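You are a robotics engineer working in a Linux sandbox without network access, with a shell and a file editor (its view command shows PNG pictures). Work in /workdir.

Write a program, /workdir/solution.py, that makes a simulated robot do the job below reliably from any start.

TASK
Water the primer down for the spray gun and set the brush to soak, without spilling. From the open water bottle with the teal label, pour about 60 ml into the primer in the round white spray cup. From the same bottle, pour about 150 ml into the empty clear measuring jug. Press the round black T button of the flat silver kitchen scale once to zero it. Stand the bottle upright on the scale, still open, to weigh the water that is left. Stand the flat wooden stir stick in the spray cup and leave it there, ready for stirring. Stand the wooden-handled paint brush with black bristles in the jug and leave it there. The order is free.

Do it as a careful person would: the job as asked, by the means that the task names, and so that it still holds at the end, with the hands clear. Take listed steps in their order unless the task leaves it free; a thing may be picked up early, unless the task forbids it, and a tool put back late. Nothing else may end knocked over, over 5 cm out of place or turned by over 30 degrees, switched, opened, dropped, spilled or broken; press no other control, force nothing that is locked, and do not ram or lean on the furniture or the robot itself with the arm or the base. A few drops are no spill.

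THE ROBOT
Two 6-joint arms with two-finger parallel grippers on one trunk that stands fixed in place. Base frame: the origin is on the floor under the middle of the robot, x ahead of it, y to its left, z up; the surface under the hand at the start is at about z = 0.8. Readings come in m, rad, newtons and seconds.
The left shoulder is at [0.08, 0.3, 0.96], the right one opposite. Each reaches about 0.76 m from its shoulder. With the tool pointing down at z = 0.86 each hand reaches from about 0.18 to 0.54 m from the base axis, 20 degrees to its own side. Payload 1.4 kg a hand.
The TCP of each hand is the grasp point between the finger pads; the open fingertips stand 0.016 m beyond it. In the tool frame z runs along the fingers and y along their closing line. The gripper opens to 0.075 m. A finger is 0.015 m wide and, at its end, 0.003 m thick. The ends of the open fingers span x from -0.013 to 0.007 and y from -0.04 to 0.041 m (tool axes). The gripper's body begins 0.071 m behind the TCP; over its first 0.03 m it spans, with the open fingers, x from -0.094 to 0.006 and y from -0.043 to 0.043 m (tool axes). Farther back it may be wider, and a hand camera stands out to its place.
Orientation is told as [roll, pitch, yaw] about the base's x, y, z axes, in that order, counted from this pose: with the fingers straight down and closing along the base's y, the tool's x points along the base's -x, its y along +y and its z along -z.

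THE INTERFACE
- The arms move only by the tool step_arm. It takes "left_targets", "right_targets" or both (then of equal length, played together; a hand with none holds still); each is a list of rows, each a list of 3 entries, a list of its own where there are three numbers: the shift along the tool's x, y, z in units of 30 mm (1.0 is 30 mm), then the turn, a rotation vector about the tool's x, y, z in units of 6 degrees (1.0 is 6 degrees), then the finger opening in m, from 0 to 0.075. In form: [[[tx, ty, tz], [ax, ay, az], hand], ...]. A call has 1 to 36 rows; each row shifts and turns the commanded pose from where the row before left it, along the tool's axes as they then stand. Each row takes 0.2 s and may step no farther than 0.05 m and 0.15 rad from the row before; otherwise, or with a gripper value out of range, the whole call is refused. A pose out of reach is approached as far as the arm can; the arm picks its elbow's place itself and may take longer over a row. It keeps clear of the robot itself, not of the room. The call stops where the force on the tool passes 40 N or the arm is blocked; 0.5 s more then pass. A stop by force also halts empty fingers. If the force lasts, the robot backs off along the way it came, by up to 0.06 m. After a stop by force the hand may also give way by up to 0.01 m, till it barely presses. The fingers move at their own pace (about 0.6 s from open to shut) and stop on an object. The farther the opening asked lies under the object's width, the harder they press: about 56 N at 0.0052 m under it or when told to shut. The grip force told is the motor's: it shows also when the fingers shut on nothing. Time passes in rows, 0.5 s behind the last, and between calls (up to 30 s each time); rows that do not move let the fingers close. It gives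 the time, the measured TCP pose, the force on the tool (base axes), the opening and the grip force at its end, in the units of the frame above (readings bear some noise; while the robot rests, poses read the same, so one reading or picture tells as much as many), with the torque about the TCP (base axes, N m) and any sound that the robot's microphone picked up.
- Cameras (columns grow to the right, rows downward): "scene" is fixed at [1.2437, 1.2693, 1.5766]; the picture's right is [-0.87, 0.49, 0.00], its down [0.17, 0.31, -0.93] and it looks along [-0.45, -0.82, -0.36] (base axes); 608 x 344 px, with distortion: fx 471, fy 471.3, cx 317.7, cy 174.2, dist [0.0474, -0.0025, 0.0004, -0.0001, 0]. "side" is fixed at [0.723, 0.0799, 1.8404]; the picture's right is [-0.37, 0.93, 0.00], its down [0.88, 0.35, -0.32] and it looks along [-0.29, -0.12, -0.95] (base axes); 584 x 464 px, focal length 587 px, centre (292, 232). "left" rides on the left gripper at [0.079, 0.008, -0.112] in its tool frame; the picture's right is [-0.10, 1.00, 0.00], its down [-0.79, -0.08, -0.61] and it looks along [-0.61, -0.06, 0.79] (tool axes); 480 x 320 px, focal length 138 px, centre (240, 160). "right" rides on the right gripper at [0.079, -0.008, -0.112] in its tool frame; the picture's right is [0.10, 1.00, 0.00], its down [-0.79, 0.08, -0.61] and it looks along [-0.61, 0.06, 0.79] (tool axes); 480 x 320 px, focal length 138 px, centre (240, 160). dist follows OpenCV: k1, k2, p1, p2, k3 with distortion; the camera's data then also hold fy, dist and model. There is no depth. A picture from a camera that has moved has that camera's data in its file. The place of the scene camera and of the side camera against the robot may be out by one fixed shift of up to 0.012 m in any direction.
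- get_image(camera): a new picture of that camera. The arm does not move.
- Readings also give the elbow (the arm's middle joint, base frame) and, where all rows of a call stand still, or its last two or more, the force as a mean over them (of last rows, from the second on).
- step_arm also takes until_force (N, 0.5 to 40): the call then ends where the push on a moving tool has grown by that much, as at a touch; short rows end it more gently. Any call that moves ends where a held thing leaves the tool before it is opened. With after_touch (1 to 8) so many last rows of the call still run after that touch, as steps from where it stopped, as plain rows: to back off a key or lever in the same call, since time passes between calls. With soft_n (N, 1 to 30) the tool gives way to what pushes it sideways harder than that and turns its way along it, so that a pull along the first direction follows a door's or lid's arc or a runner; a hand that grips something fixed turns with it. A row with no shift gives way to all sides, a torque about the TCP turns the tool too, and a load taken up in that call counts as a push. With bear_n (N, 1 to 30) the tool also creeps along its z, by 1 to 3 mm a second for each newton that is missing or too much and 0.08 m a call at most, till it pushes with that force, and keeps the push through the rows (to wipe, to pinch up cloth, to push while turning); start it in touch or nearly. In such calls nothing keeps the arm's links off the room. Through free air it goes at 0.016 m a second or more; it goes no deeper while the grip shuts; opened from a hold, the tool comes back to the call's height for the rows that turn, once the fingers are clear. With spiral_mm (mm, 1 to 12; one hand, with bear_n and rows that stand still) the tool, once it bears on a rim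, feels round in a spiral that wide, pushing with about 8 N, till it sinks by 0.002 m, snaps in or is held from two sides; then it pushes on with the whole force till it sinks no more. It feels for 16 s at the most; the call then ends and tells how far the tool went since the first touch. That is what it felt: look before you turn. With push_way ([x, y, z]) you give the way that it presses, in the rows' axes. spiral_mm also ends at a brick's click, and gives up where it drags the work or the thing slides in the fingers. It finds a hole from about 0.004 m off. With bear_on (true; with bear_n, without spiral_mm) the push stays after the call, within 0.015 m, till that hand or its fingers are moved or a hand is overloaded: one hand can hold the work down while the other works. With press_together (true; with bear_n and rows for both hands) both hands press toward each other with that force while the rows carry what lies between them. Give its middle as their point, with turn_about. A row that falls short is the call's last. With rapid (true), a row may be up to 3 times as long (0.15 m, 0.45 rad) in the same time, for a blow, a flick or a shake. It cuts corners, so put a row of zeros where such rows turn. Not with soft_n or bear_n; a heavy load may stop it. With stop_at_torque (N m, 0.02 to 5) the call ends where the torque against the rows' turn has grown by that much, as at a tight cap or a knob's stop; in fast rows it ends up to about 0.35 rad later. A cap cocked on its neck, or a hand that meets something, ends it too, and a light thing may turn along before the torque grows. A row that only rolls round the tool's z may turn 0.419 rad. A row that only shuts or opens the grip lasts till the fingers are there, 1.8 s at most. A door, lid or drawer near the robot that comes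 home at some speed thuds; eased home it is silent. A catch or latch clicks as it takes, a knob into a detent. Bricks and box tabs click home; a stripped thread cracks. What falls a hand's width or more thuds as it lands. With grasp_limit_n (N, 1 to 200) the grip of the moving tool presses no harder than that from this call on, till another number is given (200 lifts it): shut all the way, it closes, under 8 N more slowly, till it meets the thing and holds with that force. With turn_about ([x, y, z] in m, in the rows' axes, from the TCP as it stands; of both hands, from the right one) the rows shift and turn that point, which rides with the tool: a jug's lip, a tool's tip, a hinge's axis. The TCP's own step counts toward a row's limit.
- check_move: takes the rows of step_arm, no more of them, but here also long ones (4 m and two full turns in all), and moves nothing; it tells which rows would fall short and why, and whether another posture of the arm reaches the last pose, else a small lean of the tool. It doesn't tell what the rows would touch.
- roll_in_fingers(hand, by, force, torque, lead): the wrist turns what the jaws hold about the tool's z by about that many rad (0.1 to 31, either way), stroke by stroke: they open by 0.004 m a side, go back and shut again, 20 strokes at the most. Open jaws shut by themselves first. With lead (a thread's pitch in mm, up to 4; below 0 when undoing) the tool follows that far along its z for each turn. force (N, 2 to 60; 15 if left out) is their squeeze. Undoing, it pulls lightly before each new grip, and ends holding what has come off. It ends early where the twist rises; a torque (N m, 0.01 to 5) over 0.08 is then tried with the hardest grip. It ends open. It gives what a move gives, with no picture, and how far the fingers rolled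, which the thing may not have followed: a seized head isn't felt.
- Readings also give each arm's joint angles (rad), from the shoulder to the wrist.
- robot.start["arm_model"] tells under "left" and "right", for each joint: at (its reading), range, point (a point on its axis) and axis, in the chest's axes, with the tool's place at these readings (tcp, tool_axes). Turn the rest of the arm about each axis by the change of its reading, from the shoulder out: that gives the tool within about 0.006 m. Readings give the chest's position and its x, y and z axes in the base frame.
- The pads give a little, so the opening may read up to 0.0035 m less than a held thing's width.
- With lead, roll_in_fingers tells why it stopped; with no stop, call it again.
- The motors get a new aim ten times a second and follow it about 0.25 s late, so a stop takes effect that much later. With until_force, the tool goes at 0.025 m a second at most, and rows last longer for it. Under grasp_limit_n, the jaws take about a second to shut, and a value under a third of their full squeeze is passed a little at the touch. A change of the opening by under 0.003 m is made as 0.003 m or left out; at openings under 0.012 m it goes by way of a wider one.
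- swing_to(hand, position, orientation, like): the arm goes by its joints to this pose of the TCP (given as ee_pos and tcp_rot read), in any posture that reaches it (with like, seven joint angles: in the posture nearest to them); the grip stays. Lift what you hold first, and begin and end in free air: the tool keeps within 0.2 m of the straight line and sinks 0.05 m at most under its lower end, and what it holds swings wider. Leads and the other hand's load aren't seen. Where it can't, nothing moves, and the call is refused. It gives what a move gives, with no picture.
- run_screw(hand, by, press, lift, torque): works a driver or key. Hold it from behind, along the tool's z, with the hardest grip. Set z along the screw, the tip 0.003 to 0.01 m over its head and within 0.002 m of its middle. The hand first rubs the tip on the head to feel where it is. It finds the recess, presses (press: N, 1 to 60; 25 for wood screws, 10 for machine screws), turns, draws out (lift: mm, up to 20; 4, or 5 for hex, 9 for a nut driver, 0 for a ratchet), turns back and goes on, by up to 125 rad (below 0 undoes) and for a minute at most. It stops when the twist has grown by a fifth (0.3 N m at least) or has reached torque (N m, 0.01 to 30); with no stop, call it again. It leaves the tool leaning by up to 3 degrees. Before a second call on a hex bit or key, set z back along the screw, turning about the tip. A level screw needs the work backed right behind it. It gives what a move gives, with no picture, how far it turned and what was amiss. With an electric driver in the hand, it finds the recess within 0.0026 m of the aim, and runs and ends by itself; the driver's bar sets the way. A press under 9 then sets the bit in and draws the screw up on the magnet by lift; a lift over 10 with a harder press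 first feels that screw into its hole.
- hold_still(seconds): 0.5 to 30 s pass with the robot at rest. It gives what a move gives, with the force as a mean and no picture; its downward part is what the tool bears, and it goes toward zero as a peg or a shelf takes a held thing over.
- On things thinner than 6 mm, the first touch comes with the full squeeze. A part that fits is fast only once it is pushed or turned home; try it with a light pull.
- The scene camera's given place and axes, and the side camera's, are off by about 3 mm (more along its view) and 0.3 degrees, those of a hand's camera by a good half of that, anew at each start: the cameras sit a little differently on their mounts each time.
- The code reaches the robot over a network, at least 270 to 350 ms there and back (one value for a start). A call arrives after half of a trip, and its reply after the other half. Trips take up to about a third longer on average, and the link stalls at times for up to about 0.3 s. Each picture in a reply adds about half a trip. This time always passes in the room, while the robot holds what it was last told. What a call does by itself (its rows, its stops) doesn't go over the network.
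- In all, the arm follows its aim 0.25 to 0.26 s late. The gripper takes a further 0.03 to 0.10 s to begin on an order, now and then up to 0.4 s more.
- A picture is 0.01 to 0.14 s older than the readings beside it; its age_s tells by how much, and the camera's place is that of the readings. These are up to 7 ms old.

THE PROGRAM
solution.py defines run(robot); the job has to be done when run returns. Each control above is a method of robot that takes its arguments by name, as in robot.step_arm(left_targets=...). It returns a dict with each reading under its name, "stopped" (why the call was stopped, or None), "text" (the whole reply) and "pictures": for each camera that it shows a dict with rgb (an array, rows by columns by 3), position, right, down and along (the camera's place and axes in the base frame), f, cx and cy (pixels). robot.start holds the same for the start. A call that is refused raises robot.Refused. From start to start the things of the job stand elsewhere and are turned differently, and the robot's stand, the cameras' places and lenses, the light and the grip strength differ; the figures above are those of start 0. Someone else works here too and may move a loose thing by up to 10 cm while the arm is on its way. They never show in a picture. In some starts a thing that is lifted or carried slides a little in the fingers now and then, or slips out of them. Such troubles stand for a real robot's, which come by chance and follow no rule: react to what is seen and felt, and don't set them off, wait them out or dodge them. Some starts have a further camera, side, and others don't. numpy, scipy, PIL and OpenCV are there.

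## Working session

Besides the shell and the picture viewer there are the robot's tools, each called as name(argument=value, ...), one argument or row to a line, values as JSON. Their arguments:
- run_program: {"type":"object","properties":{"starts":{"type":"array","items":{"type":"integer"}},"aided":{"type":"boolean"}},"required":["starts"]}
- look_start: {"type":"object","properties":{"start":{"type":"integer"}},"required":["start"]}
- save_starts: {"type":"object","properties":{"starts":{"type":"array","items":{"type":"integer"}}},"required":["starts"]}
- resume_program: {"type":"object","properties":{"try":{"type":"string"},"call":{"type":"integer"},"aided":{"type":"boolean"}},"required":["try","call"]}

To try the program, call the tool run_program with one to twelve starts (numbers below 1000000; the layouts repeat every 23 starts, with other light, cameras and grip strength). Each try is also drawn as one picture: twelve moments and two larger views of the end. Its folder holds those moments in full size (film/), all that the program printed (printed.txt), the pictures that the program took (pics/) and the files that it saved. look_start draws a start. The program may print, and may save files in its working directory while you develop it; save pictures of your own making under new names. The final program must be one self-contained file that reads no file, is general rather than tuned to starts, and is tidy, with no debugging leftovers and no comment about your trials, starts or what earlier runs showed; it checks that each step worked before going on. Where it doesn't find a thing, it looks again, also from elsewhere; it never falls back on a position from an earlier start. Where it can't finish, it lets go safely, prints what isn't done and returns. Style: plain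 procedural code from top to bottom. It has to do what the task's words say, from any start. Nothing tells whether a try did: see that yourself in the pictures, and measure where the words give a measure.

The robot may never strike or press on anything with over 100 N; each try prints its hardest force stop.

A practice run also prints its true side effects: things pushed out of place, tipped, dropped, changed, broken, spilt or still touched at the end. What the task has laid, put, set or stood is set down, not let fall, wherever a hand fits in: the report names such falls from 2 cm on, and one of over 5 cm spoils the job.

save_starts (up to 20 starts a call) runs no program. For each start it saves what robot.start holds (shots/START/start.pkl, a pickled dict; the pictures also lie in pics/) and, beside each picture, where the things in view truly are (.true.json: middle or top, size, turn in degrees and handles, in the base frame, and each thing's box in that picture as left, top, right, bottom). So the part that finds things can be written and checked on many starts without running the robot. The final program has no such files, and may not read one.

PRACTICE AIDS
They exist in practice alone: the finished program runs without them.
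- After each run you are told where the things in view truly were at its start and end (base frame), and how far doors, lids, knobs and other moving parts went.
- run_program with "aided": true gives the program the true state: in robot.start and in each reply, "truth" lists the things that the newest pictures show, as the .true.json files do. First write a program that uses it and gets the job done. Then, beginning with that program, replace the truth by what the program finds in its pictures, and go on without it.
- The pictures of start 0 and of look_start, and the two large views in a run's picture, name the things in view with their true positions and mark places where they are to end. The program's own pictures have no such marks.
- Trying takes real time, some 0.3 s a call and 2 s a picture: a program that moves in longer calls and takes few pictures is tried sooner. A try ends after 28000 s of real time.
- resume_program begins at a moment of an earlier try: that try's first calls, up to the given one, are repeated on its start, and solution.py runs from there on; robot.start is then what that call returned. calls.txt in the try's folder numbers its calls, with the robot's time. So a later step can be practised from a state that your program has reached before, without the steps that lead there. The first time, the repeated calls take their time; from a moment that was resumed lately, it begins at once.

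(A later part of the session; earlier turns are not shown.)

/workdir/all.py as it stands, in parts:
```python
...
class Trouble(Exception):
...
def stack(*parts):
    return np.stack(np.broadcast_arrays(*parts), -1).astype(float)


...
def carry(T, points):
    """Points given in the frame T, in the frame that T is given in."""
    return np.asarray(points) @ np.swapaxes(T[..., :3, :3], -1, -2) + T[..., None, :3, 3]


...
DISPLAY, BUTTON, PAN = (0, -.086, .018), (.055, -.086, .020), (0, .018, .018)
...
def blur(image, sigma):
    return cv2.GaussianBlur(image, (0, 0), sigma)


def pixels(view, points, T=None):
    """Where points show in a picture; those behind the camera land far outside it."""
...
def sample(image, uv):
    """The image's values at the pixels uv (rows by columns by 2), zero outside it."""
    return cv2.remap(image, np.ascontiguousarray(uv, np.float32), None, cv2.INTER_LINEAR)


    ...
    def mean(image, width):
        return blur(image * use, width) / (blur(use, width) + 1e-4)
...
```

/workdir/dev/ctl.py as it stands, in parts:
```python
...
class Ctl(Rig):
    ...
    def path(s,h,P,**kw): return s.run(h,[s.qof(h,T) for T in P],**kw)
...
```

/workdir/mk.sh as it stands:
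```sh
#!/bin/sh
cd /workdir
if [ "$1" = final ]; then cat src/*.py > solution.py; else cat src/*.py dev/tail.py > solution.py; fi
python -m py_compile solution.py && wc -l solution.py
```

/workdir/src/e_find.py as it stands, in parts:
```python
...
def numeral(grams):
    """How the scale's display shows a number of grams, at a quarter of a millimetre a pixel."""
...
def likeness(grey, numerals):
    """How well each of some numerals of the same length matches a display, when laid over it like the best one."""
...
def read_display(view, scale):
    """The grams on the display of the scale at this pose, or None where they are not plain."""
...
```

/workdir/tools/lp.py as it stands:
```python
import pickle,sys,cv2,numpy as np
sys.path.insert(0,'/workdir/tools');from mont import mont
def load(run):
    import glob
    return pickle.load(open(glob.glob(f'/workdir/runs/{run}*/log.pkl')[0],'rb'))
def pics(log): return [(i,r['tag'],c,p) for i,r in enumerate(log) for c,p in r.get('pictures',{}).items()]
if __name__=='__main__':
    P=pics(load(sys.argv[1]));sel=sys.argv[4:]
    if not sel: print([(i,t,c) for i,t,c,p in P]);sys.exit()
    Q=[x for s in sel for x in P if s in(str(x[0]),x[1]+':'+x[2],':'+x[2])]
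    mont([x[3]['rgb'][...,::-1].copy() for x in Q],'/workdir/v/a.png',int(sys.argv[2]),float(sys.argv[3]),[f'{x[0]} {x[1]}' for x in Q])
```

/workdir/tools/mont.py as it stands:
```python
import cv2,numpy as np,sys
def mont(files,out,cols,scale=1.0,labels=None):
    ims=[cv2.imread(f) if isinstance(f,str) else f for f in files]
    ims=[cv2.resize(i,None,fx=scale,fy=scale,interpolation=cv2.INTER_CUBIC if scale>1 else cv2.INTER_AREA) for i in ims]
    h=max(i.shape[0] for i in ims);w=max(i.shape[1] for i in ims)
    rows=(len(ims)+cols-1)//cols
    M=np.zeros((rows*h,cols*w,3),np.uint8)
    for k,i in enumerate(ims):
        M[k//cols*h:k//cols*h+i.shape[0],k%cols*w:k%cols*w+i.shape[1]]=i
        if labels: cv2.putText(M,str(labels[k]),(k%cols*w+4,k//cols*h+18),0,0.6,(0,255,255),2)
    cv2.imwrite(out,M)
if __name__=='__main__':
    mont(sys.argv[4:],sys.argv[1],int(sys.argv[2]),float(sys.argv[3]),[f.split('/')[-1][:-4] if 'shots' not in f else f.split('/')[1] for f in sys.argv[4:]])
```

```bash
cd /workdir; cat src/a_head.py src/b_arm.py; sed -n 1,56p src/e_find.py
```

```text
"""Water the primer down, fill the jug, weigh the bottle, stand the stick and the brush.

The things are found by fitting their known outlines to the pictures. The kitchen scale
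measures the pours: the bottle is weighed before and after each one, and topped up from below.
Poses are 4 x 4 matrices in the base frame; a thing's own frame has its origin under its middle.
"""
import time

import cv2
import numpy as np
from scipy.ndimage import distance_transform_edt, gaussian_filter1d
from scipy.spatial.transform import Rotation

TABLE = 0.8
HANDS = ("left", "right")
DEG = np.pi / 180
UP = np.array([0, 0, 1.0])
S = {}  # what is known of the robot and the room during one run


class Trouble(Exception):
    """A step could not be done."""


# ---------------------------------------------------------------- poses

def stack(*parts):
    return np.stack(np.broadcast_arrays(*parts), -1).astype(float)


def shift(x=0.0, y=0.0, z=0.0):
    offset = stack(x, y, z)
    T = np.tile(np.eye(4), offset.shape[:-1] + (1, 1))
    T[..., :3, 3] = offset
    return T


def turn(x=0.0, y=0.0, z=0.0):
    vector = stack(x, y, z)
    T = np.tile(np.eye(4), vector.shape[:-1] + (1, 1))
    T[..., :3, :3] = Rotation.from_rotvec(vector.reshape(-1, 3)).as_matrix().reshape(vector.shape + (3,))
    return T


def twist(d):
    """The pose for three shifts and a rotation vector."""
    d = np.moveaxis(np.asarray(d, float), -1, 0)
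    return shift(*d[:3]) @ turn(*d[3:])


def untwist(T):
    return np.r_[T[:3, 3], Rotation.from_matrix(T[:3, :3]).as_rotvec()]


inv = np.linalg.inv


def norm(v):
    return np.linalg.norm(v, axis=-1)


def carry(T, points):
    """Points given in the frame T, in the frame that T is given in."""
    return np.asarray(points) @ np.swapaxes(T[..., :3, :3], -1, -2) + T[..., None, :3, 3]


def heading(T):
    return np.arctan2(T[1, 0], T[0, 0])


def aim(yaw, pitch):
    """The tool pointing towards yaw, pitch below the horizon, with its camera underneath."""
    return turn(z=yaw) @ turn(y=np.pi / 2 + np.asarray(pitch))


def between(A, B, parts):
    return A @ twist(np.multiply.outer(parts, untwist(inv(A) @ B)))


# ---------------------------------------------------------------- the arms

SHOULDER = {"left": (.06, .3, .96), "right": (.06, -.3, .96)}
OFFSET, UPPER, FORE, WRIST, CROOK = .02, .264, .2522, .0738, .2402
HUB = np.array([-.0427, 0, -.167])  # where the last two axes cross, in the tool's frame
LOW = np.array([-2.5, -1.536, .24, -1.536, -1.536, -2.059])
HIGH = np.array([2.5, 2.059, 3.054, 1.536, 1.536, 2.059])
STIFFNESS = np.array([80, 78, 85, 10, 10, 10])  # N m per rad
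FRICTION = np.array([4, 13, 10, 12, 6, 5]) / 1000  # how far each joint trails its command
DOWN = np.diag([-1.0, 1, -1, 1])
WIDE, TIP = .075, .016


def links(hand, q):
    """The frames of upper arm, forearm, wrist and tool at these joint angles."""
    pan, lift, elbow, bend, side, roll = np.moveaxis(q, -1, 0)
    upper = shift(*SHOULDER[hand]) @ turn(z=pan) @ shift(x=OFFSET) @ turn(y=lift)
    fore = upper @ shift(z=UPPER) @ turn(y=elbow - CROOK)
    wrist = fore @ shift(z=FORE) @ turn(y=bend + CROOK)
    return upper, fore, wrist, wrist @ shift(z=WRIST) @ turn(x=-side) @ turn(z=roll) @ shift(*-HUB)


def solve(hand, T):
    """The joint angles for a tool pose; beyond reach the elbow's falls below its range."""
    hub = T[..., :3, 3] + T[..., :3, :3] @ HUB - SHOULDER[hand]
    pan = np.arctan2(hub[..., 1], hub[..., 0])
    axes = turn(z=-pan) @ T
    slope = (np.arctan2(axes[..., 0, 2], axes[..., 2, 2]) + 1) % (2 * np.pi) - 1
    axes = turn(y=-slope) @ axes
    out = np.hypot(hub[..., 0], hub[..., 1]) - OFFSET - WRIST * np.sin(slope)
    up = hub[..., 2] - WRIST * np.cos(slope)
    cosine = (out ** 2 + up ** 2 - UPPER ** 2 - FORE ** 2) / (2 * UPPER * FORE)
    elbow = np.arccos(np.clip(cosine, -1, 1))
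    lift = np.arctan2(out, up) - np.arctan2(FORE * np.sin(elbow), UPPER + FORE * np.cos(elbow))
    return stack(pan, lift, elbow + CROOK - np.maximum(cosine - 1, 0), slope - lift - elbow - CROOK,
                 np.arctan2(axes[..., 1, 2], axes[..., 2, 2]), np.arctan2(-axes[..., 0, 1], axes[..., 0, 0]))


def reading(hand):
    T = shift(*S["last"][hand + "_ee_pos"])
    T[:3, :3] = Rotation.from_euler("xyz", S["last"][hand + "_tcp_rot"]).as_matrix()
    return T @ DOWN


def tool(hand, q=None):
    """Where the tool really is, now or at the motors' angles q, by what the cameras have shown."""
    q = solve(hand, reading(hand)) if q is None else q
    return shift(*S[hand]["offset"]) @ links(hand, q + S[hand]["skew"])[-1]


def target(hand):
    return tool(hand, S[hand]["q"])


def angles(hand, T):
    return solve(hand, shift(*-S[hand]["offset"]) @ T) - S[hand]["skew"]


def opening(hand):
    return S["last"][hand + "_opening"]


def beads(start, end, radius, count):
    """A row of spheres, each as x, y, z and radius."""
    return np.c_[np.linspace(start, end, count), np.full(count, radius)]


def placed(T, spheres):
    centres = carry(T, spheres[:, :3])
    return np.concatenate([centres, np.broadcast_to(spheres[:, 3:], centres.shape[:-1] + (1,))], -1)


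def gripper(gap):
    """Spheres that fill the fingers, their rack, the motor and the camera."""
    parts = [beads((-.043, 0, -.1), (-.043, 0, -.17), .031, 3), beads((0, 0, -.12), (.07, 0, -.12), .013, 4),
             beads((.084, -.008, -.12), (.084, .008, -.12), .018, 2)]
    for side in (-1, 0, 1):
        parts.append(beads((-.08, .03 * side, -.072), (-.008, .03 * side, -.072), .017, 4))
    for side in (-1, 1):
        corner = side * (gap / 2 + .023)
        parts.append(beads((-.085, corner, -.054), (.006, corner, -.054), .007, 4))
        for part, count in ((.04, 3), (.2, 3), (.4, 4), (.62, 4), (.88, 4)):
            radius = .003 + .011 * part
            y, z = side * (gap / 2 + radius), TIP - .071 * part
            parts.append(beads((-.012 - .088 * part + radius, y, z), (.008 - radius, y, z), radius, count))
    return np.vstack(parts)


def body(hand, T, gap):
    """Spheres that fill an arm whose tool is at T."""
    upper, fore, wrist, _ = links(hand, solve(hand, T))
    return np.concatenate([
        placed(upper, beads((0, 0, 0), (0, 0, UPPER), .04, 6)),
        placed(fore, beads((-.055, 0, .02), (0, 0, FORE), .044, 6)),
        placed(wrist, beads((0, 0, WRIST), (-.075, 0, WRIST), .042, 3)),
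        placed(T, gripper(gap))], -2)


def lead(hand, q):
    """How far the command has to be ahead of the joints, for their friction and the load's sag."""
    arm = S[hand]
    centre = arm["grip"] @ (0, 0, .07, 1)
    heights = links(hand, q + 1e-4 * np.eye(7)[:, :6])[-1][:, 2] @ centre
    return arm["way"] * FRICTION + (heights[:6] - heights[6]) / 1e-4 * arm["load"] / STIFFNESS


def adopt(hand):
    """Take the arm's command to be where it stands."""
    arm = S[hand]
    arm["q"] = solve(hand, reading(hand))
    arm["command"] = links(hand, arm["q"] + lead(hand, arm["q"]))[-1]


def follow(hand, path, gap=None, load=None, **options):
    """Play joint angles, one row each, while the load borne changes evenly to the one given."""
    arm, rows = S[hand], []
    if (path < LOW - .02).any() or (path > HIGH + .02).any():
        raise Trouble("the arm cannot reach there")
    arm["gap"] = arm["gap"] if gap is None else gap
    loads = np.linspace(arm["load"], arm["load"] if load is None else load, len(path) + 1)[1:]
    for q, arm["load"] in zip(path, loads):
        arm["way"] = np.clip(arm["way"] + np.clip((q - arm["q"]) / .003, -.7, .7), -1, 1)
        arm["q"] = q
        step = untwist(inv(arm["command"]) @ links(hand, np.clip(q + lead(hand, q), LOW + .003, HIGH - .003))[-1])
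        count = int(max(norm(step[:3]) / .048, norm(step[3:]) / .145)) + 1
        step /= count
        arm["command"] = arm["command"] @ np.linalg.matrix_power(twist(step), count)
        rows += count * [[(step[:3] / .03).tolist(), (step[3:] / (6 * DEG)).tolist(), float(arm["gap"])]]
    for first in range(0, len(rows), 36):
        S["last"] = S["robot"].step_arm(**{hand + "_targets": rows[first:first + 36]}, **options)
        stop = S["last"]["stopped"]
        if not stop and len(path) > 1 and "out of reach" in S["last"]["text"]:  # a single step may go to the limit
            stop = "it fell short of its way"
        if stop:
            if "left the tool" in stop:
                arm.update(holds=None, load=0.0)
            adopt(hand)
            raise Trouble("the arm was stopped: " + stop)


def paced(hand, path, speed):
    """Rows along a path of joint angles, easing in and out; speed is in metres per row."""
    steps = np.diff(links(hand, path)[-1], axis=0)
    run = np.r_[0, np.cumsum(np.maximum(norm(steps[:, :3, 3]), .3 * norm(steps[:, :3, :3]).max(1)) + 1e-9)]
    part = np.linspace(0, 1, int(1.5 * run[-1] / speed) + 4)[1:]
    return stack(*(np.interp(run[-1] * part ** 2 * (3 - 2 * part), run, joint) for joint in path.T))


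def glide(hand, goal, speed=.015, **options):
    """Move the tool in a straight line."""
    line = between(target(hand), goal, np.linspace(0, 1, 20))
    follow(hand, paced(hand, angles(hand, line), speed), **options)


def stay(hand, rows, **options):
    follow(hand, np.tile(S[hand]["q"], (rows, 1)), **options)


# ---------------------------------------------------------------- finding the things

SURE = {"scale": .45, "bottle": .33, "cup": .38, "jug": .3, "stick": .6, "brush": .42}  # least match
PLAIN = 1.3  # so many times that, a match is beyond doubt


def holder(name):
    return next((hand for hand in HANDS if S[hand]["holds"] == name), None)


def least_match(name, views):
    """The match that is sure; a chance likeness of a tall thing fades as more views are added."""
    return SURE[name] * (min(2 / len(views), 1) ** .75 if name in ROUND else 1)


def fixed_views():
    return [look(camera) for camera in S["fixed"]]


def over_scale(T, middle, half):
    """Whether a pose lies over a rectangle of the scale."""
    return "scale" in S["things"] and (abs((inv(S["things"]["scale"]) @ T)[:2, 3] - middle) < half).all()


def fit_standing(views, name, guess, size):
    """Fit a thing that is on the bench. Wood grain can mimic the brush's outline, but not its black end."""
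    pose, match, seen = fit(views, name, guess, on_bench(name, size))
    if name == "brush":
        spots, shades = carry(pose, stack(np.linspace(.065, .1, 8), 0, .011)), []
        for view in views:
            uv = pixels(view, spots)
            colours = sample(view["rgb"], uv[None])[0, in_picture(view, uv) & ~hidden(view, spots)]
            shades.extend(colours.mean(1) / np.median(view["rgb"]))
        if shades and np.percentile(shades, 25) > .55:
            match /= 2
    return pose, match, seen


def seek(views, name, near, radius):
    """Search for a thing within the arms' reach, if possible round a pose; gives its pose and match."""
    found = (None, 0.0)
    allowed = np.min([norm(GRID - SHOULDER[hand]) for hand in HANDS], 0) < (.84 if name in ROUND else .68)
    if near is not None:
        allowed &= norm(GRID - near[:3, 3]) < radius
    for view in views:
        for guess in candidates(view, name, 3, allowed):
            if name == "bottle" and over_scale(guess, 0, HALF["scale"]):
                guess = shift(z=PAN[2]) @ guess
            pose, match, seen = fit_standing(views, name, guess, .005)
            match *= min(seen / 50, 1)  # a small part of an outline is easily matched by chance
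            if seen > 30 and match > found[1]:
                found = (pose, match)
        if found[1] > PLAIN * SURE[name]:
            break
    return found
```

```bash
cd /workdir; sed -n 1,350p src/g_task.py
```

```text
# ---------------------------------------------------------------- looking before acting

CLOSE = {"bottle": .25, "scale": .4, "stick": .4, "brush": .35}  # least match in a hand's picture
HELD = {"bottle": .3, "stick": .5, "brush": .4}  # and of a held thing in the fixed cameras' pictures
# The left arm's joint angles when its camera looks down on the bench from its own side, and from the middle.
LOOKOUTS = np.array([[.36, .2, 1.24, 1.14, -.84, -1.81], [-1.25, .22, 1.22, 1.18, .84, 1.85]])


def lookout(hand, posture):
    """A hand's picture of the bench, from above all that stands on it."""
    travel(hand, tool(hand, posture * (1 if hand == "left" else (-1, 1, 1, 1, -1, -1))), WIDE)
    view = look(hand)
    park(hand)
    return view


def look_around(posture):
    views = [lookout(hand, posture) for hand in HANDS if not S[hand]["holds"]]
    views = [view for view in views if set_right(view, view["T"][:3, 3], .008, .035, .25) is not None]
    for view in views:
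        settle(view, .015)
    return views + fixed_views()


def overview():
    """Pictures of the whole bench; the hands' cameras stand in for a missing side camera."""
    return fixed_views() if "side" in S["fixed"] else look_around(LOOKOUTS[0])


def need(*names):
    """Make sure of these things, and of all that might be knocked over; what is unknown is looked for from above."""
    for posture in LOOKOUTS:
        if len(S["things"]) + len(S["filled"]) < len(SURE):
            survey(look_around(posture))
    for name in ROUND + names:
        if name not in S["things"]:
            raise Trouble(f"the {name} is nowhere to be seen")


def rechecked(name):
    """Whether a thing was still found at its place after it had been missed there."""
    return name in S["doubted"] and norm((S["things"][name] - S["doubted"][name])[:3, 3]) < .01


def doubt(name):
    """Stop for a fresh look, because a thing is not seen at its place."""
    if not rechecked(name):
        S["doubted"][name] = S["things"][name]
        raise Trouble(f"the {name} is not seen where it was")


def arrive(hand, pose, gap=None, at=None):
    """Go to a pose in free air, and make sure that nothing was moved meanwhile, least of all the thing at."""
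    travel(hand, pose, gap)
    views = fixed_views()
    moved = survey(views)
    if moved:
        raise Trouble(f"the {moved[0]} has been moved")
    if at and S["match"][at] < .7 * SURE[at]:
        doubt(at)
    return views


def sight(hand, name):
    """See how a thing stands to the hand that is about to touch it, with that hand's camera."""
    view, known = look(hand), S["things"][name]
    if name == "bottle":  # glare changes its seeming width, so its distance is hardly left free
        middle = shift(*known[:3, 3] + .1 * UP) @ turn(z=heading(tool(hand) @ turn(y=-np.pi / 2)))
        pose, match, _ = fit([view], name, known, (.0015, .004, .004, .008, .008, 0), middle)
        if match < CLOSE[name] and rechecked(name):  # so it is the hand that is off
            pose, match, _ = fit([view], name, known, (.005, .012, .008, .02, .02, 0), middle)
    else:
        calibrate(hand, view, reading(hand))
        pose, match, _ = fit([view], name, known, on_bench(name, .004))
    if match < CLOSE[name]:
        doubt(name)
    elif name == "bottle":
        S[hand]["offset"] -= ((pose - known) @ (0, 0, .1, 1))[:3]
    else:
        S["things"][name] = pose


def check_hold(hand, views=None):
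    """Make sure that the hand still has its thing, and see how it may have slid or swung in the fingers.

    The fixed cameras' views show where the thing is in the room; without them the hand's camera is used.
    """
    arm = S[hand]
    name, T = arm["holds"], tool(hand)
    if opening(hand) < .012:
        raise Trouble(f"the {name} has slipped out")
    spread, least = np.array([.007, .004, .005, .02, .04, .02]), HELD[name]
    if views is None:
        views, spread, least = [look(hand)], np.array([.006, .001, .002, .04, .04, .03]), 1.4 * least
    if name == "bottle":
        spread[[3, 5]] = 0
    views, known = [{**view, "loads": []} for view in views], T @ arm["grip"]
    x, _, z = arm["grip"][:3, 2 if name == "bottle" else 0]
    pivot = T @ shift(z=TIP / 2) @ turn(y=-np.arctan(z / x))  # its x runs along the thing
    pose, match, _ = fit(views, name, known, spread, pivot)
    if name == "bottle" and norm(untwist(inv(known) @ pose)[3:]) < .045:
        pose, match, _ = fit(views, name, known, spread * (1, 1, 1, 0, 0, 0), pivot)
    for slide in (-.012, .012, -.036, .036):
        slid = pivot @ shift(x=slide) @ inv(pivot) @ known
        rough = fit(views, name, slid, (.012, *spread[1:3], 0, .12, 0), pivot)[0]
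        other, better, _ = fit(views, name, rough, spread, pivot)
        if better > match + .06:
            pose, match = other, better
    if match > least:
        arm["grip"] = inv(T) @ pose


def shut(hand, name, force, widths):
    """Close the fingers on a thing and make sure that they have it."""
    gap = S[hand]["gap"]
    stay(hand, 1, gap=0, grasp_limit_n=force)
    stay(hand, 3)
    if not widths[0] < opening(hand) < widths[1]:
        stay(hand, 1, gap=gap)
        raise Trouble(f"the fingers missed the {name}")
    meant = inv(target(hand)) @ S["things"][name]
    miss = untwist(inv(tool(hand)) @ target(hand)) * (1, 0, 1, 0, 1, 0)  # the pads set the rest right
    S[hand].update(holds=name, grip=twist(miss) @ meant)


def let_go(hand, gap):
    stay(hand, 5, load=0.0)
    stay(hand, 1, gap=gap)
    S[hand]["holds"] = None


# ---------------------------------------------------------------- the scale

def zero_scale():
    """Press the T button till it clicks."""
    hand = "left"

    def touch(yaw, pitch):
        button = carry(S["things"]["scale"], [BUTTON])[0]
        return shift(*button) @ aim(yaw, pitch) @ shift(x=-.004, z=-TIP)

    def cost(yaw, pitch):
        T = touch(yaw, pitch)
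        return risk(hand, T, 0, ("scale", "bench")) + risk(hand, shift(z=.07) @ T, 0) + .1 * yaw ** 2

    if S["clicked"]:
        return
    need("scale")
    way = plan("press the button", cost, (-1.5, 1.5), (1.3, 1.42))
    arrive(hand, shift(z=.07) @ touch(*way), 0)
    for height in (.025, .008):
        sight(hand, "scale")
        glide(hand, shift(z=height) @ touch(*way))
    for depth in (.007, .012, .018):
        glide(hand, shift(z=-depth) @ touch(*way), .004)
        S["clicked"] = "click" in S["last"]["text"]
        if S["clicked"]:
            break
    glide(hand, shift(z=.06) @ touch(*way))
    if not S["clicked"]:
        raise Trouble("the button did not click")


def read_scale():
    """The grams that the scale shows, read from close above, if need be from either side."""
    hand = "left"

    def pose(yaw, pitch, distance):  # the camera sees the display from that distance, just clear of the fingers
        display = shift(*carry(S["things"]["scale"], [DISPLAY])[0])
        return display @ aim(yaw, pitch + .1) @ turn(y=-.1) @ shift(z=-distance) @ turn(y=.1) @ shift(-.079, 0, .112)

    def cost(yaw, pitch, distance):
        return risk(hand, pose(yaw, pitch, distance), WIDE) + 40 * distance - pitch + .1 * yaw ** 2

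    for yaws in ((-1.7, 0), (0, 1.7)):
        way, least = cheapest(cost, yaws, (.8, 1.47), (.14, .25))
        if least < FORBIDDEN:
            travel(hand, pose(*way), WIDE)
            for slack in (1, 2):
                view, spread = look(hand), slack * np.array([.006, .006, .004, .025, .025, .04])
                grams = read_display(view, fit([view], "scale", S["things"]["scale"], spread, tool(hand))[0])
                if grams is not None and EMPTY < grams < S.get("grams", 600) + 4:
                    return grams
    raise Trouble("the scale cannot be read")


# ---------------------------------------------------------------- the bottle

WANTED = {"jug": 150, "cup": 60}  # ml
NEAR_ENOUGH = {"jug": 8, "cup": 5}
LEEWAY = {"jug": .028, "cup": 0}  # how far short of a distant vessel's middle the water may fall
LIP, MOUTH = .011, .199  # the radius and height of the bottle's opening
EMPTY = 20  # the bare bottle's grams
LINGER = 18  # the ml that stand above the lip without running over it
DRAIN = 3.5  # the seconds in which the rest of what stands above the lip falls to 1 / e


def on_scale():
    bottle = S["things"]["bottle"]
    return not holder("bottle") and over_scale(bottle, PAN[:2], .04) and bottle[2, 3] > TABLE + PAN[2] / 2


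def drawn(T, up, back):
    return shift(z=up) @ T @ shift(z=-back)


def bottle_weight():
    return .0098 * S.get("grams", 360)


def held_at():
    """How far above its foot the bottle is held."""
    return inv(S["left"]["grip"])[2, 3]


def set_down(level):
    """Stand the held bottle straight below, on what is at that level, and let go."""
    hand, arm = "left", S["left"]
    x, y, z = (target(hand) @ arm["grip"])[:3, 3]
    glide(hand, shift(z=level - z - .004) @ target(hand), .005)
    let_go(hand, WIDE)
    S["things"]["bottle"] = shift(x, y, level)


def fetch_bottle():
    """Pinch a bottle that is all but out of reach with the fingertips, and stand it a little nearer."""
    hand, arm = "left", S["left"]

    def farthest():
        x, y, z = S["things"]["bottle"][:3, 3]
        yaw = np.arctan2(y - SHOULDER[hand][1], x - SHOULDER[hand][0])
        poses = shift(x, y, z + .14) @ turn(z=yaw) @ shift(x=-np.arange(0, .1, .001)) @ aim(0, -.12)
        return poses[np.argmax(angles(hand, poses)[:, 2] > .7)]

    if risk(hand, drawn(farthest(), .01, .04), WIDE, ("bottle",)) >= FORBIDDEN:
        raise Trouble("no room to fetch the bottle")
    arrive(hand, drawn(farthest(), .03, .09), WIDE)
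    sight(hand, "bottle")
    grasp = farthest()
    glide(hand, drawn(grasp, .005, .03))
    glide(hand, grasp, .006)
    if norm((grasp - S["things"]["bottle"])[:2, 3]) > .005:
        # A nearly straight elbow is unsteady, so the arm goes to its very limit and back in single steps.
        straight = arm["q"] + (arm["q"][2] - LOW[2]) * np.array([0, .5, -1, .5, 0, 0])
        arm["command"] = arm["command"] @ shift(z=-.008)
        follow(hand, straight[None], 0, grasp_limit_n=2)  # gentle fingers are slow, and arrive after the arm
        time.sleep(1.2)
        follow(hand, np.tile(angles(hand, drawn(grasp, .008, .004)), (4, 1)), grasp_limit_n=12)
        S["things"]["bottle"] = shift(*target(hand)[:2, 3], TABLE)
    shut(hand, "bottle", 12, (.04, .066))
    glide(hand, drawn(grasp, .015, .04), .004, load=bottle_weight())
    set_down(TABLE)
    glide(hand, drawn(grasp, .03, .12))
    park(hand)
    survey(overview())


def take_bottle():
    """Take the bottle by its middle."""
    hand = "left"

    def grasp(yaw, pitch, height):
        return shift(*S["things"]["bottle"][:3, 3]) @ shift(z=height) @ aim(yaw, pitch) @ shift(z=.004)

    def cost(yaw, pitch, height):
        T = grasp(yaw, pitch, height)
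        near = sum(risk(hand, pose, WIDE, ("bottle",)) for pose in (T, drawn(T, .06, .015), drawn(T, 0, .06)))
        return near + risk(hand, drawn(T, .03, .11), WIDE) + ((height - .085) / .03) ** 2

    ranges = (-1.4, 1.2), *(((.22, .22), (.09, .09)) if on_scale() else ((-.05, .35), (.085, .125)))
    for _ in range(2):
        if on_scale() or cheapest(cost, *ranges)[1] < FORBIDDEN:
            break
        fetch_bottle()
    way = plan("take the bottle", cost, *ranges)
    arrive(hand, drawn(grasp(*way), .03, .11), WIDE)
    sight(hand, "bottle")
    glide(hand, drawn(grasp(*way), 0, .06))
    sight(hand, "bottle")
    glide(hand, grasp(*way))
    S["things"]["bottle"] = shift(*S["things"]["bottle"][:3, 3]) @ turn(z=way[0])
    shut(hand, "bottle", 12, (.048, .066))
    stay(hand, 5, load=bottle_weight())
    glide(hand, drawn(target(hand), .06, .015))
    check_hold(hand, fixed_views())
    if held_at() > .142:
        set_down(S["things"]["bottle"][2, 3])
        raise Trouble("the fingers have slid up to the bottle's shoulder")


def stand_bottle(foot, at=None):
    """Stand the held bottle at the place that foot() gives, and draw the hand back."""
    hand, arm = "left", S["left"]

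    def stand(yaw):
        return shift(*foot()) @ turn(z=yaw) @ inv(arm["grip"])

    def cost(yaw):
        T, skip = stand(yaw), ("bottle",)
        return (risk(hand, T, WIDE, skip) + risk(hand, T @ shift(z=-.08), WIDE, skip)
                + risk(hand, shift(z=.045) @ T, WIDE, skip, load_of(hand)))

    yaw, = plan("stand the bottle", cost, (-1.4, 1.2))
    check_hold(hand, arrive(hand, shift(z=.045) @ stand(yaw), at=at))
    glide(hand, shift(z=-.004) @ stand(yaw), .008)
    let_go(hand, WIDE)
    S["things"]["bottle"] = shift(*foot())
    glide(hand, target(hand) @ shift(z=-.08))


def capacity(tilt):
    """The millilitres that stay in the bottle at a tilt."""
    z = np.arange(.0015, MOUTH, .001)
    radius = np.interp(z, *PROFILE["bottle"].T) - .0008
    level = np.clip((LIP - (MOUTH - z) / np.tan(tilt)) / radius, -1, 1)
    return (radius ** 2 * (np.arccos(level) - level * np.sqrt(1 - level ** 2))).sum() * 1000


def tilt_for(grams):
    """The tilt at which the bottle begins to run when it has this weight."""
    tilts = np.arange(100, 20, -.5) * DEG
    return np.interp(grams - EMPTY - LINGER, [capacity(tilt) for tilt in tilts], tilts) + S["bias"]


def pour(vessel):
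    """Tip the held bottle over a vessel for as long as a dose takes that falls safely short of too much.

    Nothing is poured from a bottle that has slid far in the fingers.
    """
    hand, arm = "left", S["left"]
    if held_at() > .11:
        return
    missing = WANTED[vessel] - S["poured"][vessel]
    dose = min(missing, .62 * missing + 4)
    head = max(70, dose + 20)  # the ml that are brought above the lip
    rows = max(round((-DRAIN * np.log(1 - dose / head) - .5) / .2), 0)
    brink, peak = tilt_for(S["grams"]) - 3 * DEG, tilt_for(S["grams"] - head)
    first = brink - 12 * DEG

    def tipped(tilt, toward, spin, height, rise, short):
        middle = S["things"][vessel][:3, 3]
        x, y, _ = (SHOULDER[hand] - middle) / norm(SHOULDER[hand] - middle)
        lip = shift(short * x, short * y, PROFILE[vessel][-1, 0] + height + rise * (peak - tilt)) @ turn(z=toward)
        bottle = lip @ shift(x=-.01) @ turn(y=tilt) @ shift(x=-LIP, z=-MOUTH) @ turn(z=np.pi / 2 + spin)
        return shift(*middle) @ bottle @ inv(arm["grip"])

    def cost(toward, spin, height, rise, short):
        T = tipped(np.linspace(first, peak, 4)[:, None], toward, spin, height, rise, short)
        return (risk(hand, T, .056, ("bottle",), load_of(hand)).mean(0)
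                + 60 * height + 10 * rise + 8 * spin ** 2 + 6000 * short ** 2)
```

```bash
cd /workdir; sed -n 350,690p src/g_task.py
```

```text
                + 60 * height + 10 * rise + 8 * spin ** 2 + 6000 * short ** 2)

    way = plan("pour", cost, (-2.9, -.8), (-.7, .1), (.03, .1), (0, .15), (0, LEEWAY[vessel]))
    check_hold(hand, arrive(hand, tipped(first, *way), at=vessel))
    if held_at() > .11:
        return
    S["pouring"] = (vessel, None)
    try:
        glide(hand, tipped(brink, *way), .008)
        top = peak + np.clip(brink - tilt_of(tool(hand) @ arm["grip"]), -2 * DEG, 2 * DEG)
        tilts = np.r_[np.linspace(brink, top, 4)[1:], rows * [top], np.linspace(top, first, 8)[1:]]
        follow(hand, angles(hand, tipped(tilts, *way)), load=.0098 * (S["grams"] - dose))
    except Trouble:
        glide(hand, tipped(first, *way))
        raise
    S["pouring"] = (vessel, dose)


def weigh():
    """Stand the bottle on the scale, and book what it has lost since it last stood there."""
    if not on_scale():
        if not holder("bottle"):
            take_bottle()
        stand_bottle(lambda: carry(S["things"]["scale"], [PAN])[0], "scale")
    grams = read_scale()
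    if S["pouring"]:
        vessel, dose = S["pouring"]
        S["poured"][vessel] += S["grams"] - grams
        if dose:
            S["bias"] += tilt_for(S["grams"] - dose) - tilt_for(grams)
    S["grams"], S["pouring"] = grams, None


def share_water():
    """Pour and weigh by turns till both vessels have their share; the bottle stays on the scale."""
    need("scale")
    if "grams" not in S or S["pouring"]:
        weigh()
    for vessel in WANTED:
        for _ in range(8):
            if S["poured"][vessel] >= WANTED[vessel] - NEAR_ENOUGH[vessel]:
                break
            if not holder("bottle"):
                if "side" not in S["fixed"]:  # one camera alone cannot tell where the bottle has come to stand
                    survey(overview())
                take_bottle()
            pour(vessel)
            weigh()
        else:
            raise Trouble(f"the {vessel} does not fill")
    if not on_scale():
        weigh()
    park("left")


# ---------------------------------------------------------------- the stick and the brush

PLACES = {"stick": (-.12, 0), "brush": (-.085, -.065)}  # where along its length each may be held to stand it
ANYWHERE = {"stick": (-.12, .12), "brush": (.033, .033)}  # and to lay it elsewhere
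SLANT = {"stick": .08, "brush": .35}  # how far the fingers may lean along it
LEANS = {"stick": (.07, .14), "brush": (.1, .28)}
LEDGE = {"stick": .023, "brush": .025}  # how far from its vessel's axis each passes the rim when it is let go


def pinch(place, slant, about=0):
    """The tool in the frame of a flat thing, with its camera towards the working end unless turned about."""
    return shift(x=place) @ turn(z=about) @ turn(x=np.pi) @ turn(y=slant) @ shift(z=-TIP)


def gap_for(name, hold):
    near = np.mean(hold[..., 0, 3]) + np.array([-.012, 0, .012])
    return 2 * np.interp(near, *PROFILE[name].T).max() + .016


def standing(name, vessel, yaw, lean, height=0.0):
    """A flat thing that leans towards yaw in a vessel, or is that height above it on its way in.

    Its working end goes through the middle of the mouth, and then it is brought towards the rim.
    """
    depth = PROFILE[vessel][-1, 0]
    forward = np.clip(1 - height / (depth - .025), 0, 1) * (LEDGE[name] - depth * np.tan(lean))
    floor = shift(*S["things"][vessel][:3, 3] + (height + .004) * UP) @ turn(z=yaw) @ shift(x=forward)
    return floor @ aim(0, lean) @ turn(x=np.pi) @ shift(x=-HALF[name][0], z=-THICK[name] / 2)


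def pick_cost(hand, name, lying, hold):
    T, gap = lying @ hold, gap_for(name, hold)
    return risk(hand, T, gap, (name, "bench")) + risk(hand, T @ shift(z=-.06), gap, (name,))


def stand_cost(hand, name, vessel, hold, yaw, lean):
    T, over = (standing(name, vessel, yaw, lean, height) @ hold for height in (0, PROFILE[vessel][-1, 0] + .03))
    return sum(risk(hand, pose, WIDE, (name,)) for pose in (T, over, shift(z=.03) @ T @ shift(z=-.06)))


def pick(hand, name, hold):
    """Take a flat thing off the bench by its edges."""
    def above(height):
        return S["things"][name] @ hold @ shift(z=-height)

    def cost(x, y):
        T = shift(x, y, np.linspace(0, .05, 3)[:, None]) @ above(0)
        return risk(hand, T, gap, (name, "bench"), load_of(hand)).mean(0) + 2000 * (x ** 2 + y ** 2)

    gap = gap_for(name, hold)
    arrive(hand, above(.06), gap)
    sight(hand, name)
    glide(hand, above(.025))
    sight(hand, name)
    for depth in (.007, .012, .017):  # till the bench bears the fingertips
        glide(hand, above(-depth), .01)
        if (tool(hand) - target(hand))[2, 3] > .004:
            S[hand]["offset"][2] -= (tool(hand) - above(.001))[2, 3]
            break
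    shut(hand, name, 40, (gap - .028, gap - .008))
    # It is first drawn out from under whatever may overhang it.
    S["things"][name] = shift(*cheapest(cost, (-.04, .04), (-.04, .04))[0]) @ S["things"][name]
    glide(hand, above(-.002), .008)
    glide(hand, shift(z=.05) @ above(0), .01)
    check_hold(hand)


def lay(hand, lying):
    """Lay the held flat thing on the bench at this pose."""
    name, gap = S[hand]["holds"], min(opening(hand) + .018, WIDE)
    down = lying @ inv(S[hand]["grip"])
    travel(hand, down @ shift(z=-.045))
    glide(hand, shift(z=-.003) @ down, .01)
    let_go(hand, gap)
    S["things"][name] = lying
    glide(hand, target(hand) @ shift(z=-.06))


def best_hold(name, vessel):
    """The cost, hand and hold of the best way to take a flat thing and stand it in the vessel."""
    options = []
    for hand in HANDS:
        def cost(place, slant, yaw, lean):
            hold = pinch(place, slant)
            return (pick_cost(hand, name, S["things"][name], hold) + stand_cost(hand, name, vessel, hold, yaw, lean)
                    + slant ** 2 + 30 * place ** 2)
        way, least = cheapest(cost, PLACES[name], (-.08, SLANT[name]), (-1.5, 1.5), LEANS[name])
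        options.append((least, hand, pinch(*way[:2])))
    return min(options)


def best_move(name):
    """The cost, hand, hold and new pose of the best way to lay a flat thing where it is easier to take."""
    lying, middle, options = S["things"][name], np.mean(ANYWHERE[name]), []

    def laid(yaw, forward, aside):  # never nearer to the bench's front edge
        return shift(forward, aside) @ lying @ shift(x=middle) @ turn(z=yaw) @ shift(x=-middle)

    for hand in HANDS:
        for about in (0, np.pi):
            def cost(place, slant, next_slant, *move):
                hold, new, later = pinch(place, slant, about), laid(*move), pinch(np.mean(PLACES[name]), next_slant)
                return (pick_cost(hand, name, lying, hold) + pick_cost(hand, name, new, hold)
                        + np.min([pick_cost(taker, name, new, later) for taker in HANDS], 0)
                        + nearness(placed(new, filling(name)), (name, "bench")) + slant ** 2 + next_slant ** 2
                        + 50 * (place - middle) ** 2 + move[0] ** 2 + 50 * (move[1] ** 2 + move[2] ** 2))
            slants = SLANT[name] * np.array([(-1, 1), (.6, 1)])
            way, least = cheapest(cost, ANYWHERE[name], *slants, (-1.5, 1.5), (0, .06), (-.2, .2))
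            options.append((least, hand, about, pinch(*way[:2], about), laid(*way[3:])))
    return min(options)


def take_flat(name, vessel):
    """Pick a flat thing up so that it can be stood in the vessel; if need be it is laid better first."""
    least, hand, hold = best_hold(name, vessel)
    if least > 4:
        cost, mover, _, first_hold, lying = best_move(name)
        if cost + 2 < min(least, FORBIDDEN):
            pick(mover, name, first_hold)
            lay(mover, lying)
            least, hand, hold = best_hold(name, vessel)
            if hand != mover:
                park(mover)
    if least >= FORBIDDEN:
        raise Trouble(f"no room to take the {name}")
    pick(hand, name, hold)


def stand_in(name, vessel):
    """Stand a flat thing in a vessel, working end down."""
    if name in S["filled"]:
        return
    need(name)
    if not holder(name):
        take_flat(name, vessel)
    hand = holder(name)
    arm, depth = S[hand], PROFILE[vessel][-1, 0]
    way = plan(f"stand the {name}", lambda yaw, lean: stand_cost(hand, name, vessel, inv(arm["grip"]), yaw, lean),
               (-1.5, 1.5), LEANS[name])

    def inside(height):
        return standing(name, vessel, *way, height) @ inv(arm["grip"])

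    views = arrive(hand, inside(depth + .035), at=vessel)
    check_hold(hand)
    check_hold(hand, views)
    glide(hand, inside(depth + .012))
    check_hold(hand, fixed_views())
    glide(hand, inside(depth + .012))
    glide(hand, inside(depth - .025), .006)
    if tool(hand)[2, 3] > target(hand)[2, 3] + .012:
        raise Trouble(f"the {name} has caught on the rim")
    glide(hand, inside(-.006), .01)
    let_go(hand, WIDE)
    del S["things"][name]
    S["filled"][name] = vessel
    glide(hand, shift(z=.03) @ target(hand) @ shift(z=-.06))
    park(hand)
    lying, match = seek(overview(), name, S["things"][vessel], .22)
    if match > SURE[name]:
        S["things"][name] = lying
        del S["filled"][name]
        raise Trouble(f"the {name} lies on the bench")


# ---------------------------------------------------------------- the job

def stand_in_for_side():
    """Make a hand's picture from above the reference, set right by what the scene camera shows plainly."""
    views, scene = [lookout("left", LOOKOUTS[1]), lookout("right", LOOKOUTS[0])], look("scene")
    for name in SURE:
        pose, match = seek([scene], name, None, None)
        if match > PLAIN * SURE[name]:
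            S["things"][name] = pose
    for swing in (.06, .02, .01):
        for view in views:
            settle(view, swing)
        survey(views + [scene])
    S["reference"] = views[0]


def begin(robot):
    """Take the hands out of the way, set the cameras right and find the things."""
    cameras = [camera for camera in ("side", "scene") if camera in robot.start["pictures"]]
    S.clear()
    S.update(robot=robot, last=robot.start, fixed=dict.fromkeys(cameras, np.eye(4)), things={}, match={}, filled={},
             doubted={}, origin=np.zeros(3), clicked=False, poured=dict.fromkeys(WANTED, 0), pouring=None, bias=0.0)
    for hand in HANDS:
        S[hand] = dict(offset=np.zeros(3), skew=np.zeros(6), sure=False, way=np.zeros(6), gap=WIDE,
                       holds=None, grip=np.eye(4), load=0.0)
        adopt(hand)
    first = {hand: (view_of(hand, robot.start["pictures"][hand]), reading(hand)) for hand in HANDS}
    for hand in HANDS:
        glide(hand, shift(z=.1) @ target(hand), .03)
        park(hand)
    if "side" in cameras:
        S["reference"], view = look("side"), look("scene")
        correction = set_right(view, view["T"][:3, 3], .008, .006, .17)
        S["fixed"]["scene"] = np.eye(4) if correction is None else correction
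    else:
        stand_in_for_side()
    for hand, (view, read) in first.items():
        calibrate(hand, view, read)
        S["origin"] += (tool(hand, solve(hand, read)) - read)[:3, 3] / 2
    views = overview()
    S["things"].clear()
    survey(views)


def recover():
    """After a mishap, draw both hands clear and look at everything afresh."""
    for hand in HANDS:
        if S[hand]["holds"] and opening(hand) < .012:
            S[hand].update(holds=None, load=0.0)
        if not S[hand]["holds"] and not S[hand]["gap"]:  # shut fingers might drag something along
            stay(hand, 1, gap=min(opening(hand) + .025, WIDE))
        back_off(hand)
        park(hand)
    S["match"], views = dict.fromkeys(SURE, 1.0), overview()
    survey(views)
    lost = [name for name in S["things"] if not holder(name) and S["match"][name] < .7 * least_match(name, views)]
    for name in lost:
        del S["things"][name]
    if lost:
        survey(views)


def put_back():
    """Draw the hands clear, and set what they still hold down where it was taken from."""
    recover()
    for hand in HANDS:
        name = S[hand]["holds"]
        if name == "bottle":
            stand_bottle(lambda: S["things"]["bottle"][:3, 3])
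        elif name:
            lay(hand, S["things"][name])
        if name:
            park(hand)


def attempt(step, times):
    """Do a step, starting afresh after each mishap; gives whether it was done."""
    for count in range(times):
        try:
            if count:
                recover()
            step()
            return True
        except (Trouble, S["robot"].Refused) as trouble:
            print("Mishap:", trouble)
    return False


def look_over():
    """See that the bottle is still on the scale, and stand it there again if it is not."""
    survey(overview())
    need("scale")
    if not on_scale():
        weigh()
        park("left")


def run(robot):
    try:
        begin(robot)
    except (Trouble, robot.Refused) as trouble:
        print("Nothing is done:", trouble)
        return
    steps = {"zeroing the scale": zero_scale, "pouring and weighing the water": share_water,
             "standing the stick in the cup": lambda: stand_in("stick", "cup"),
             "standing the brush in the jug": lambda: stand_in("brush", "jug"),
             "leaving the bottle on the scale": look_over}
    safe = True
    for what, step in steps.items():
        if not (safe and attempt(step, 8)):
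            print("Not done:", what)
            attempt(put_back, 3)
            safe = all(name in S["things"] for name in ROUND)
    print(f"By the scale, the jug got {S['poured']['jug']} ml and the cup {S['poured']['cup']} ml.")
```

```bash
cd /workdir; python - <<'E'
import sys
sys.path.insert(0,'tools'); from sub import sub
sub('E','''    x, y = np.meshgrid(np.arange(-.04, .04, .00025), np.arange(.018, -.018, -.00025))
    grey = sample(view["rgb"], pixels(view, carry(scale, stack(x, y, 0) + DISPLAY))).mean(2).astype(np.float32)
    grey /= blur(cv2.dilate(grey, np.ones((25, 25))), 6) + 1
    numerals = [numeral(grams) for grams in range(600)]
    # The end of a long number looks like a short one, so a short one has to match better.
    matches = np.r_[likeness(grey, numerals[:100]), likeness(grey, numerals[100:])]
    grams = int(matches.argmax())
''','''    numerals, matches = [numeral(grams) for grams in range(600)], np.zeros(600)
    for zoom in (1, 1.06, .94):
        x, y = zoom * np.array(np.meshgrid(np.arange(-.04, .04, .00025), np.arange(.018, -.018, -.00025)))
        grey = sample(view["rgb"], pixels(view, carry(scale, stack(x, y, 0) + DISPLAY))).mean(2).astype(np.float32)
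        grey /= blur(cv2.dilate(grey, np.ones((25, 25))), 6) + 1
        # The end of a long number looks like a short one, so a short one has to match better.
        found = np.r_[likeness(grey, numerals[:100]) - .055, likeness(grey, numerals[100:])]
        matches = max(matches, found, key=np.max)
    grams = int(matches.argmax())
''')
E
rm -f dev/noside; ./mk.sh
cat > tools/b6.py <<'E'
from env import *
import time
D=pickle.load(open('v/dispall.pkl','rb'));out=[];t=time.time()
for a,i,g,v,sc in D[int(sys.argv[1])::2]:
    out.append((a,i,g,read_display(v,sc)))
print(len(out),(time.time()-t)/len(out))
for o in out:
    if str(o[3])!=o[2]: print(o)
E
(timeout 570 python tools/b6.py 0 > v/b6_0.txt 2>&1 &) ; timeout 570 python tools/b6.py 1 > v/b6_1.txt 2>&1; sleep 5; cat v/b6_0.txt v/b6_1.txt
```

```text
1751 solution.py
```

```bash
cd /workdir; cat tools/env.py; python - <<'E'
import sys; sys.path.insert(0,'tools')
from env import *
import time
D=pickle.load(open('v/dispall.pkl','rb'))
for a,i,g,v,sc in D[:3]:
    t=time.time(); print(a,i,g,read_display(v,sc),time.time()-t)
E
```

```text
import sys,os,glob,pickle,json,time
sys.path[:0]=['/workdir/tools']
import numpy as np,cv2
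from mont import mont
from summ import truth
from lp import load,pics
np.set_printoptions(linewidth=200,suppress=True,precision=3)
G={}
exec(compile(''.join(open(f).read() for f in sorted(glob.glob(os.environ.get('SRC','/workdir/src')+'/*.py'))),'/workdir/all.py','exec'),G)
open('/workdir/all.py','w').write(''.join(open(f).read() for f in sorted(glob.glob(os.environ.get('SRC','/workdir/src')+'/*.py'))))
globals().update({k:v for k,v in G.items() if not k.startswith('__') and k not in('load',)})
def start(s): return pickle.load(open(f'/workdir/shots/{s}/start.pkl','rb'))
STARTS=sorted(int(x) for x in os.listdir('/workdir/shots'))
NAME={'bottle':'water bottle','cup':'spray cup','jug':'measuring jug','scale':'kitchen scale','stick':'stir stick','brush':'paint brush'}
def rawview(p):
    v=dict(p);R=np.stack([p['right'],p['down'],p['along']],1);U,_,V=np.linalg.svd(R);T=shift(*p['position']);T[:3,:3]=U@V;v['T']=T;v['robot']=np.zeros((0,4));v['loads']=[];return v
def tpose(t,n):
    T=shift(t['centre'][0],t['centre'][1],t['foot_top_z'][0])@turn(z=t['yaw']*DEG)
    if n=='jug': T=T@shift(x=-.0135)
    return T
def draw(v,items,k=3,size=70,c=None):
    im=cv2.resize(v['rgb'][...,::-1],None,fx=k,fy=k,interpolation=cv2.INTER_CUBIC)
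    for n,T in items:
        P=carry(T,outline(n,(inv(T)@v['T'])[:3,3])[:,:3]);uv=pixels(v,P);hid=hidden(v,P)
        for (x,y),h in zip(uv,hid): cv2.circle(im,(int((x+.5)*k),int((y+.5)*k)),1,(255,0,255) if h else (0,0,255),-1)
    if size is None: return im
    c=((uv.min(0)+uv.max(0))/2 if c is None else c)*k
    return cv2.getRectSubPix(im,(2*size*k,2*size*k),(float(c[0]),float(c[1])))
def setup(d,side=True):
    S.clear();S.update(last=d,fixed={c:np.eye(4) for c in (('side','scene') if side else ('scene',))},things={},match={},filled={},origin=np.zeros(3),poured=dict(jug=0,cup=0))
    for h in HANDS:
        S[h]=dict(offset=np.zeros(3),skew=np.zeros(6),grip=np.eye(4),sure=False,way=np.zeros(6),load=0.,gap=.075,holds=None);adopt(h)
def ready(s):
    d=start(s);setup(d);a,S['fixed'],off,S['origin']=pickle.load(open(f'/workdir/v/cal_{s}.pkl','rb'))
    for h in HANDS: S[h].update(a[h])
    T=truth(s);return {c:view_of(c,p) for c,p in d['pictures'].items()},{n:shift(*off)@tpose(T[NAME[n]],n) for n in NAME if NAME[n] in T}
def at(L,i):
    r=L[i];S.clear();S.update(r['S']);S['last']=r['read'];c=list(r['pictures'])[0];return view_of(c,r['pictures'][c])
def tru(L,i,n):
    r=next(r for r in L if r['S'].get('things') and 'cup' in r['S']['things'] and 'spray cup' in r['tr'])
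    W=np.mean([r['S']['things'][k][:3,3]-tpose(r['tr'][NAME[k]],k)[:3,3] for k in('cup','scale','stick')],0)*(1,1,0)
    return shift(*W)@tpose(L[i]['tr'][NAME[n]],n)
043_start4607 51 346 346 2.8649237155914307
043_start4607 84 217 217 2.8290300369262695
043_start4607 118 199 199 2.8136892318725586
```

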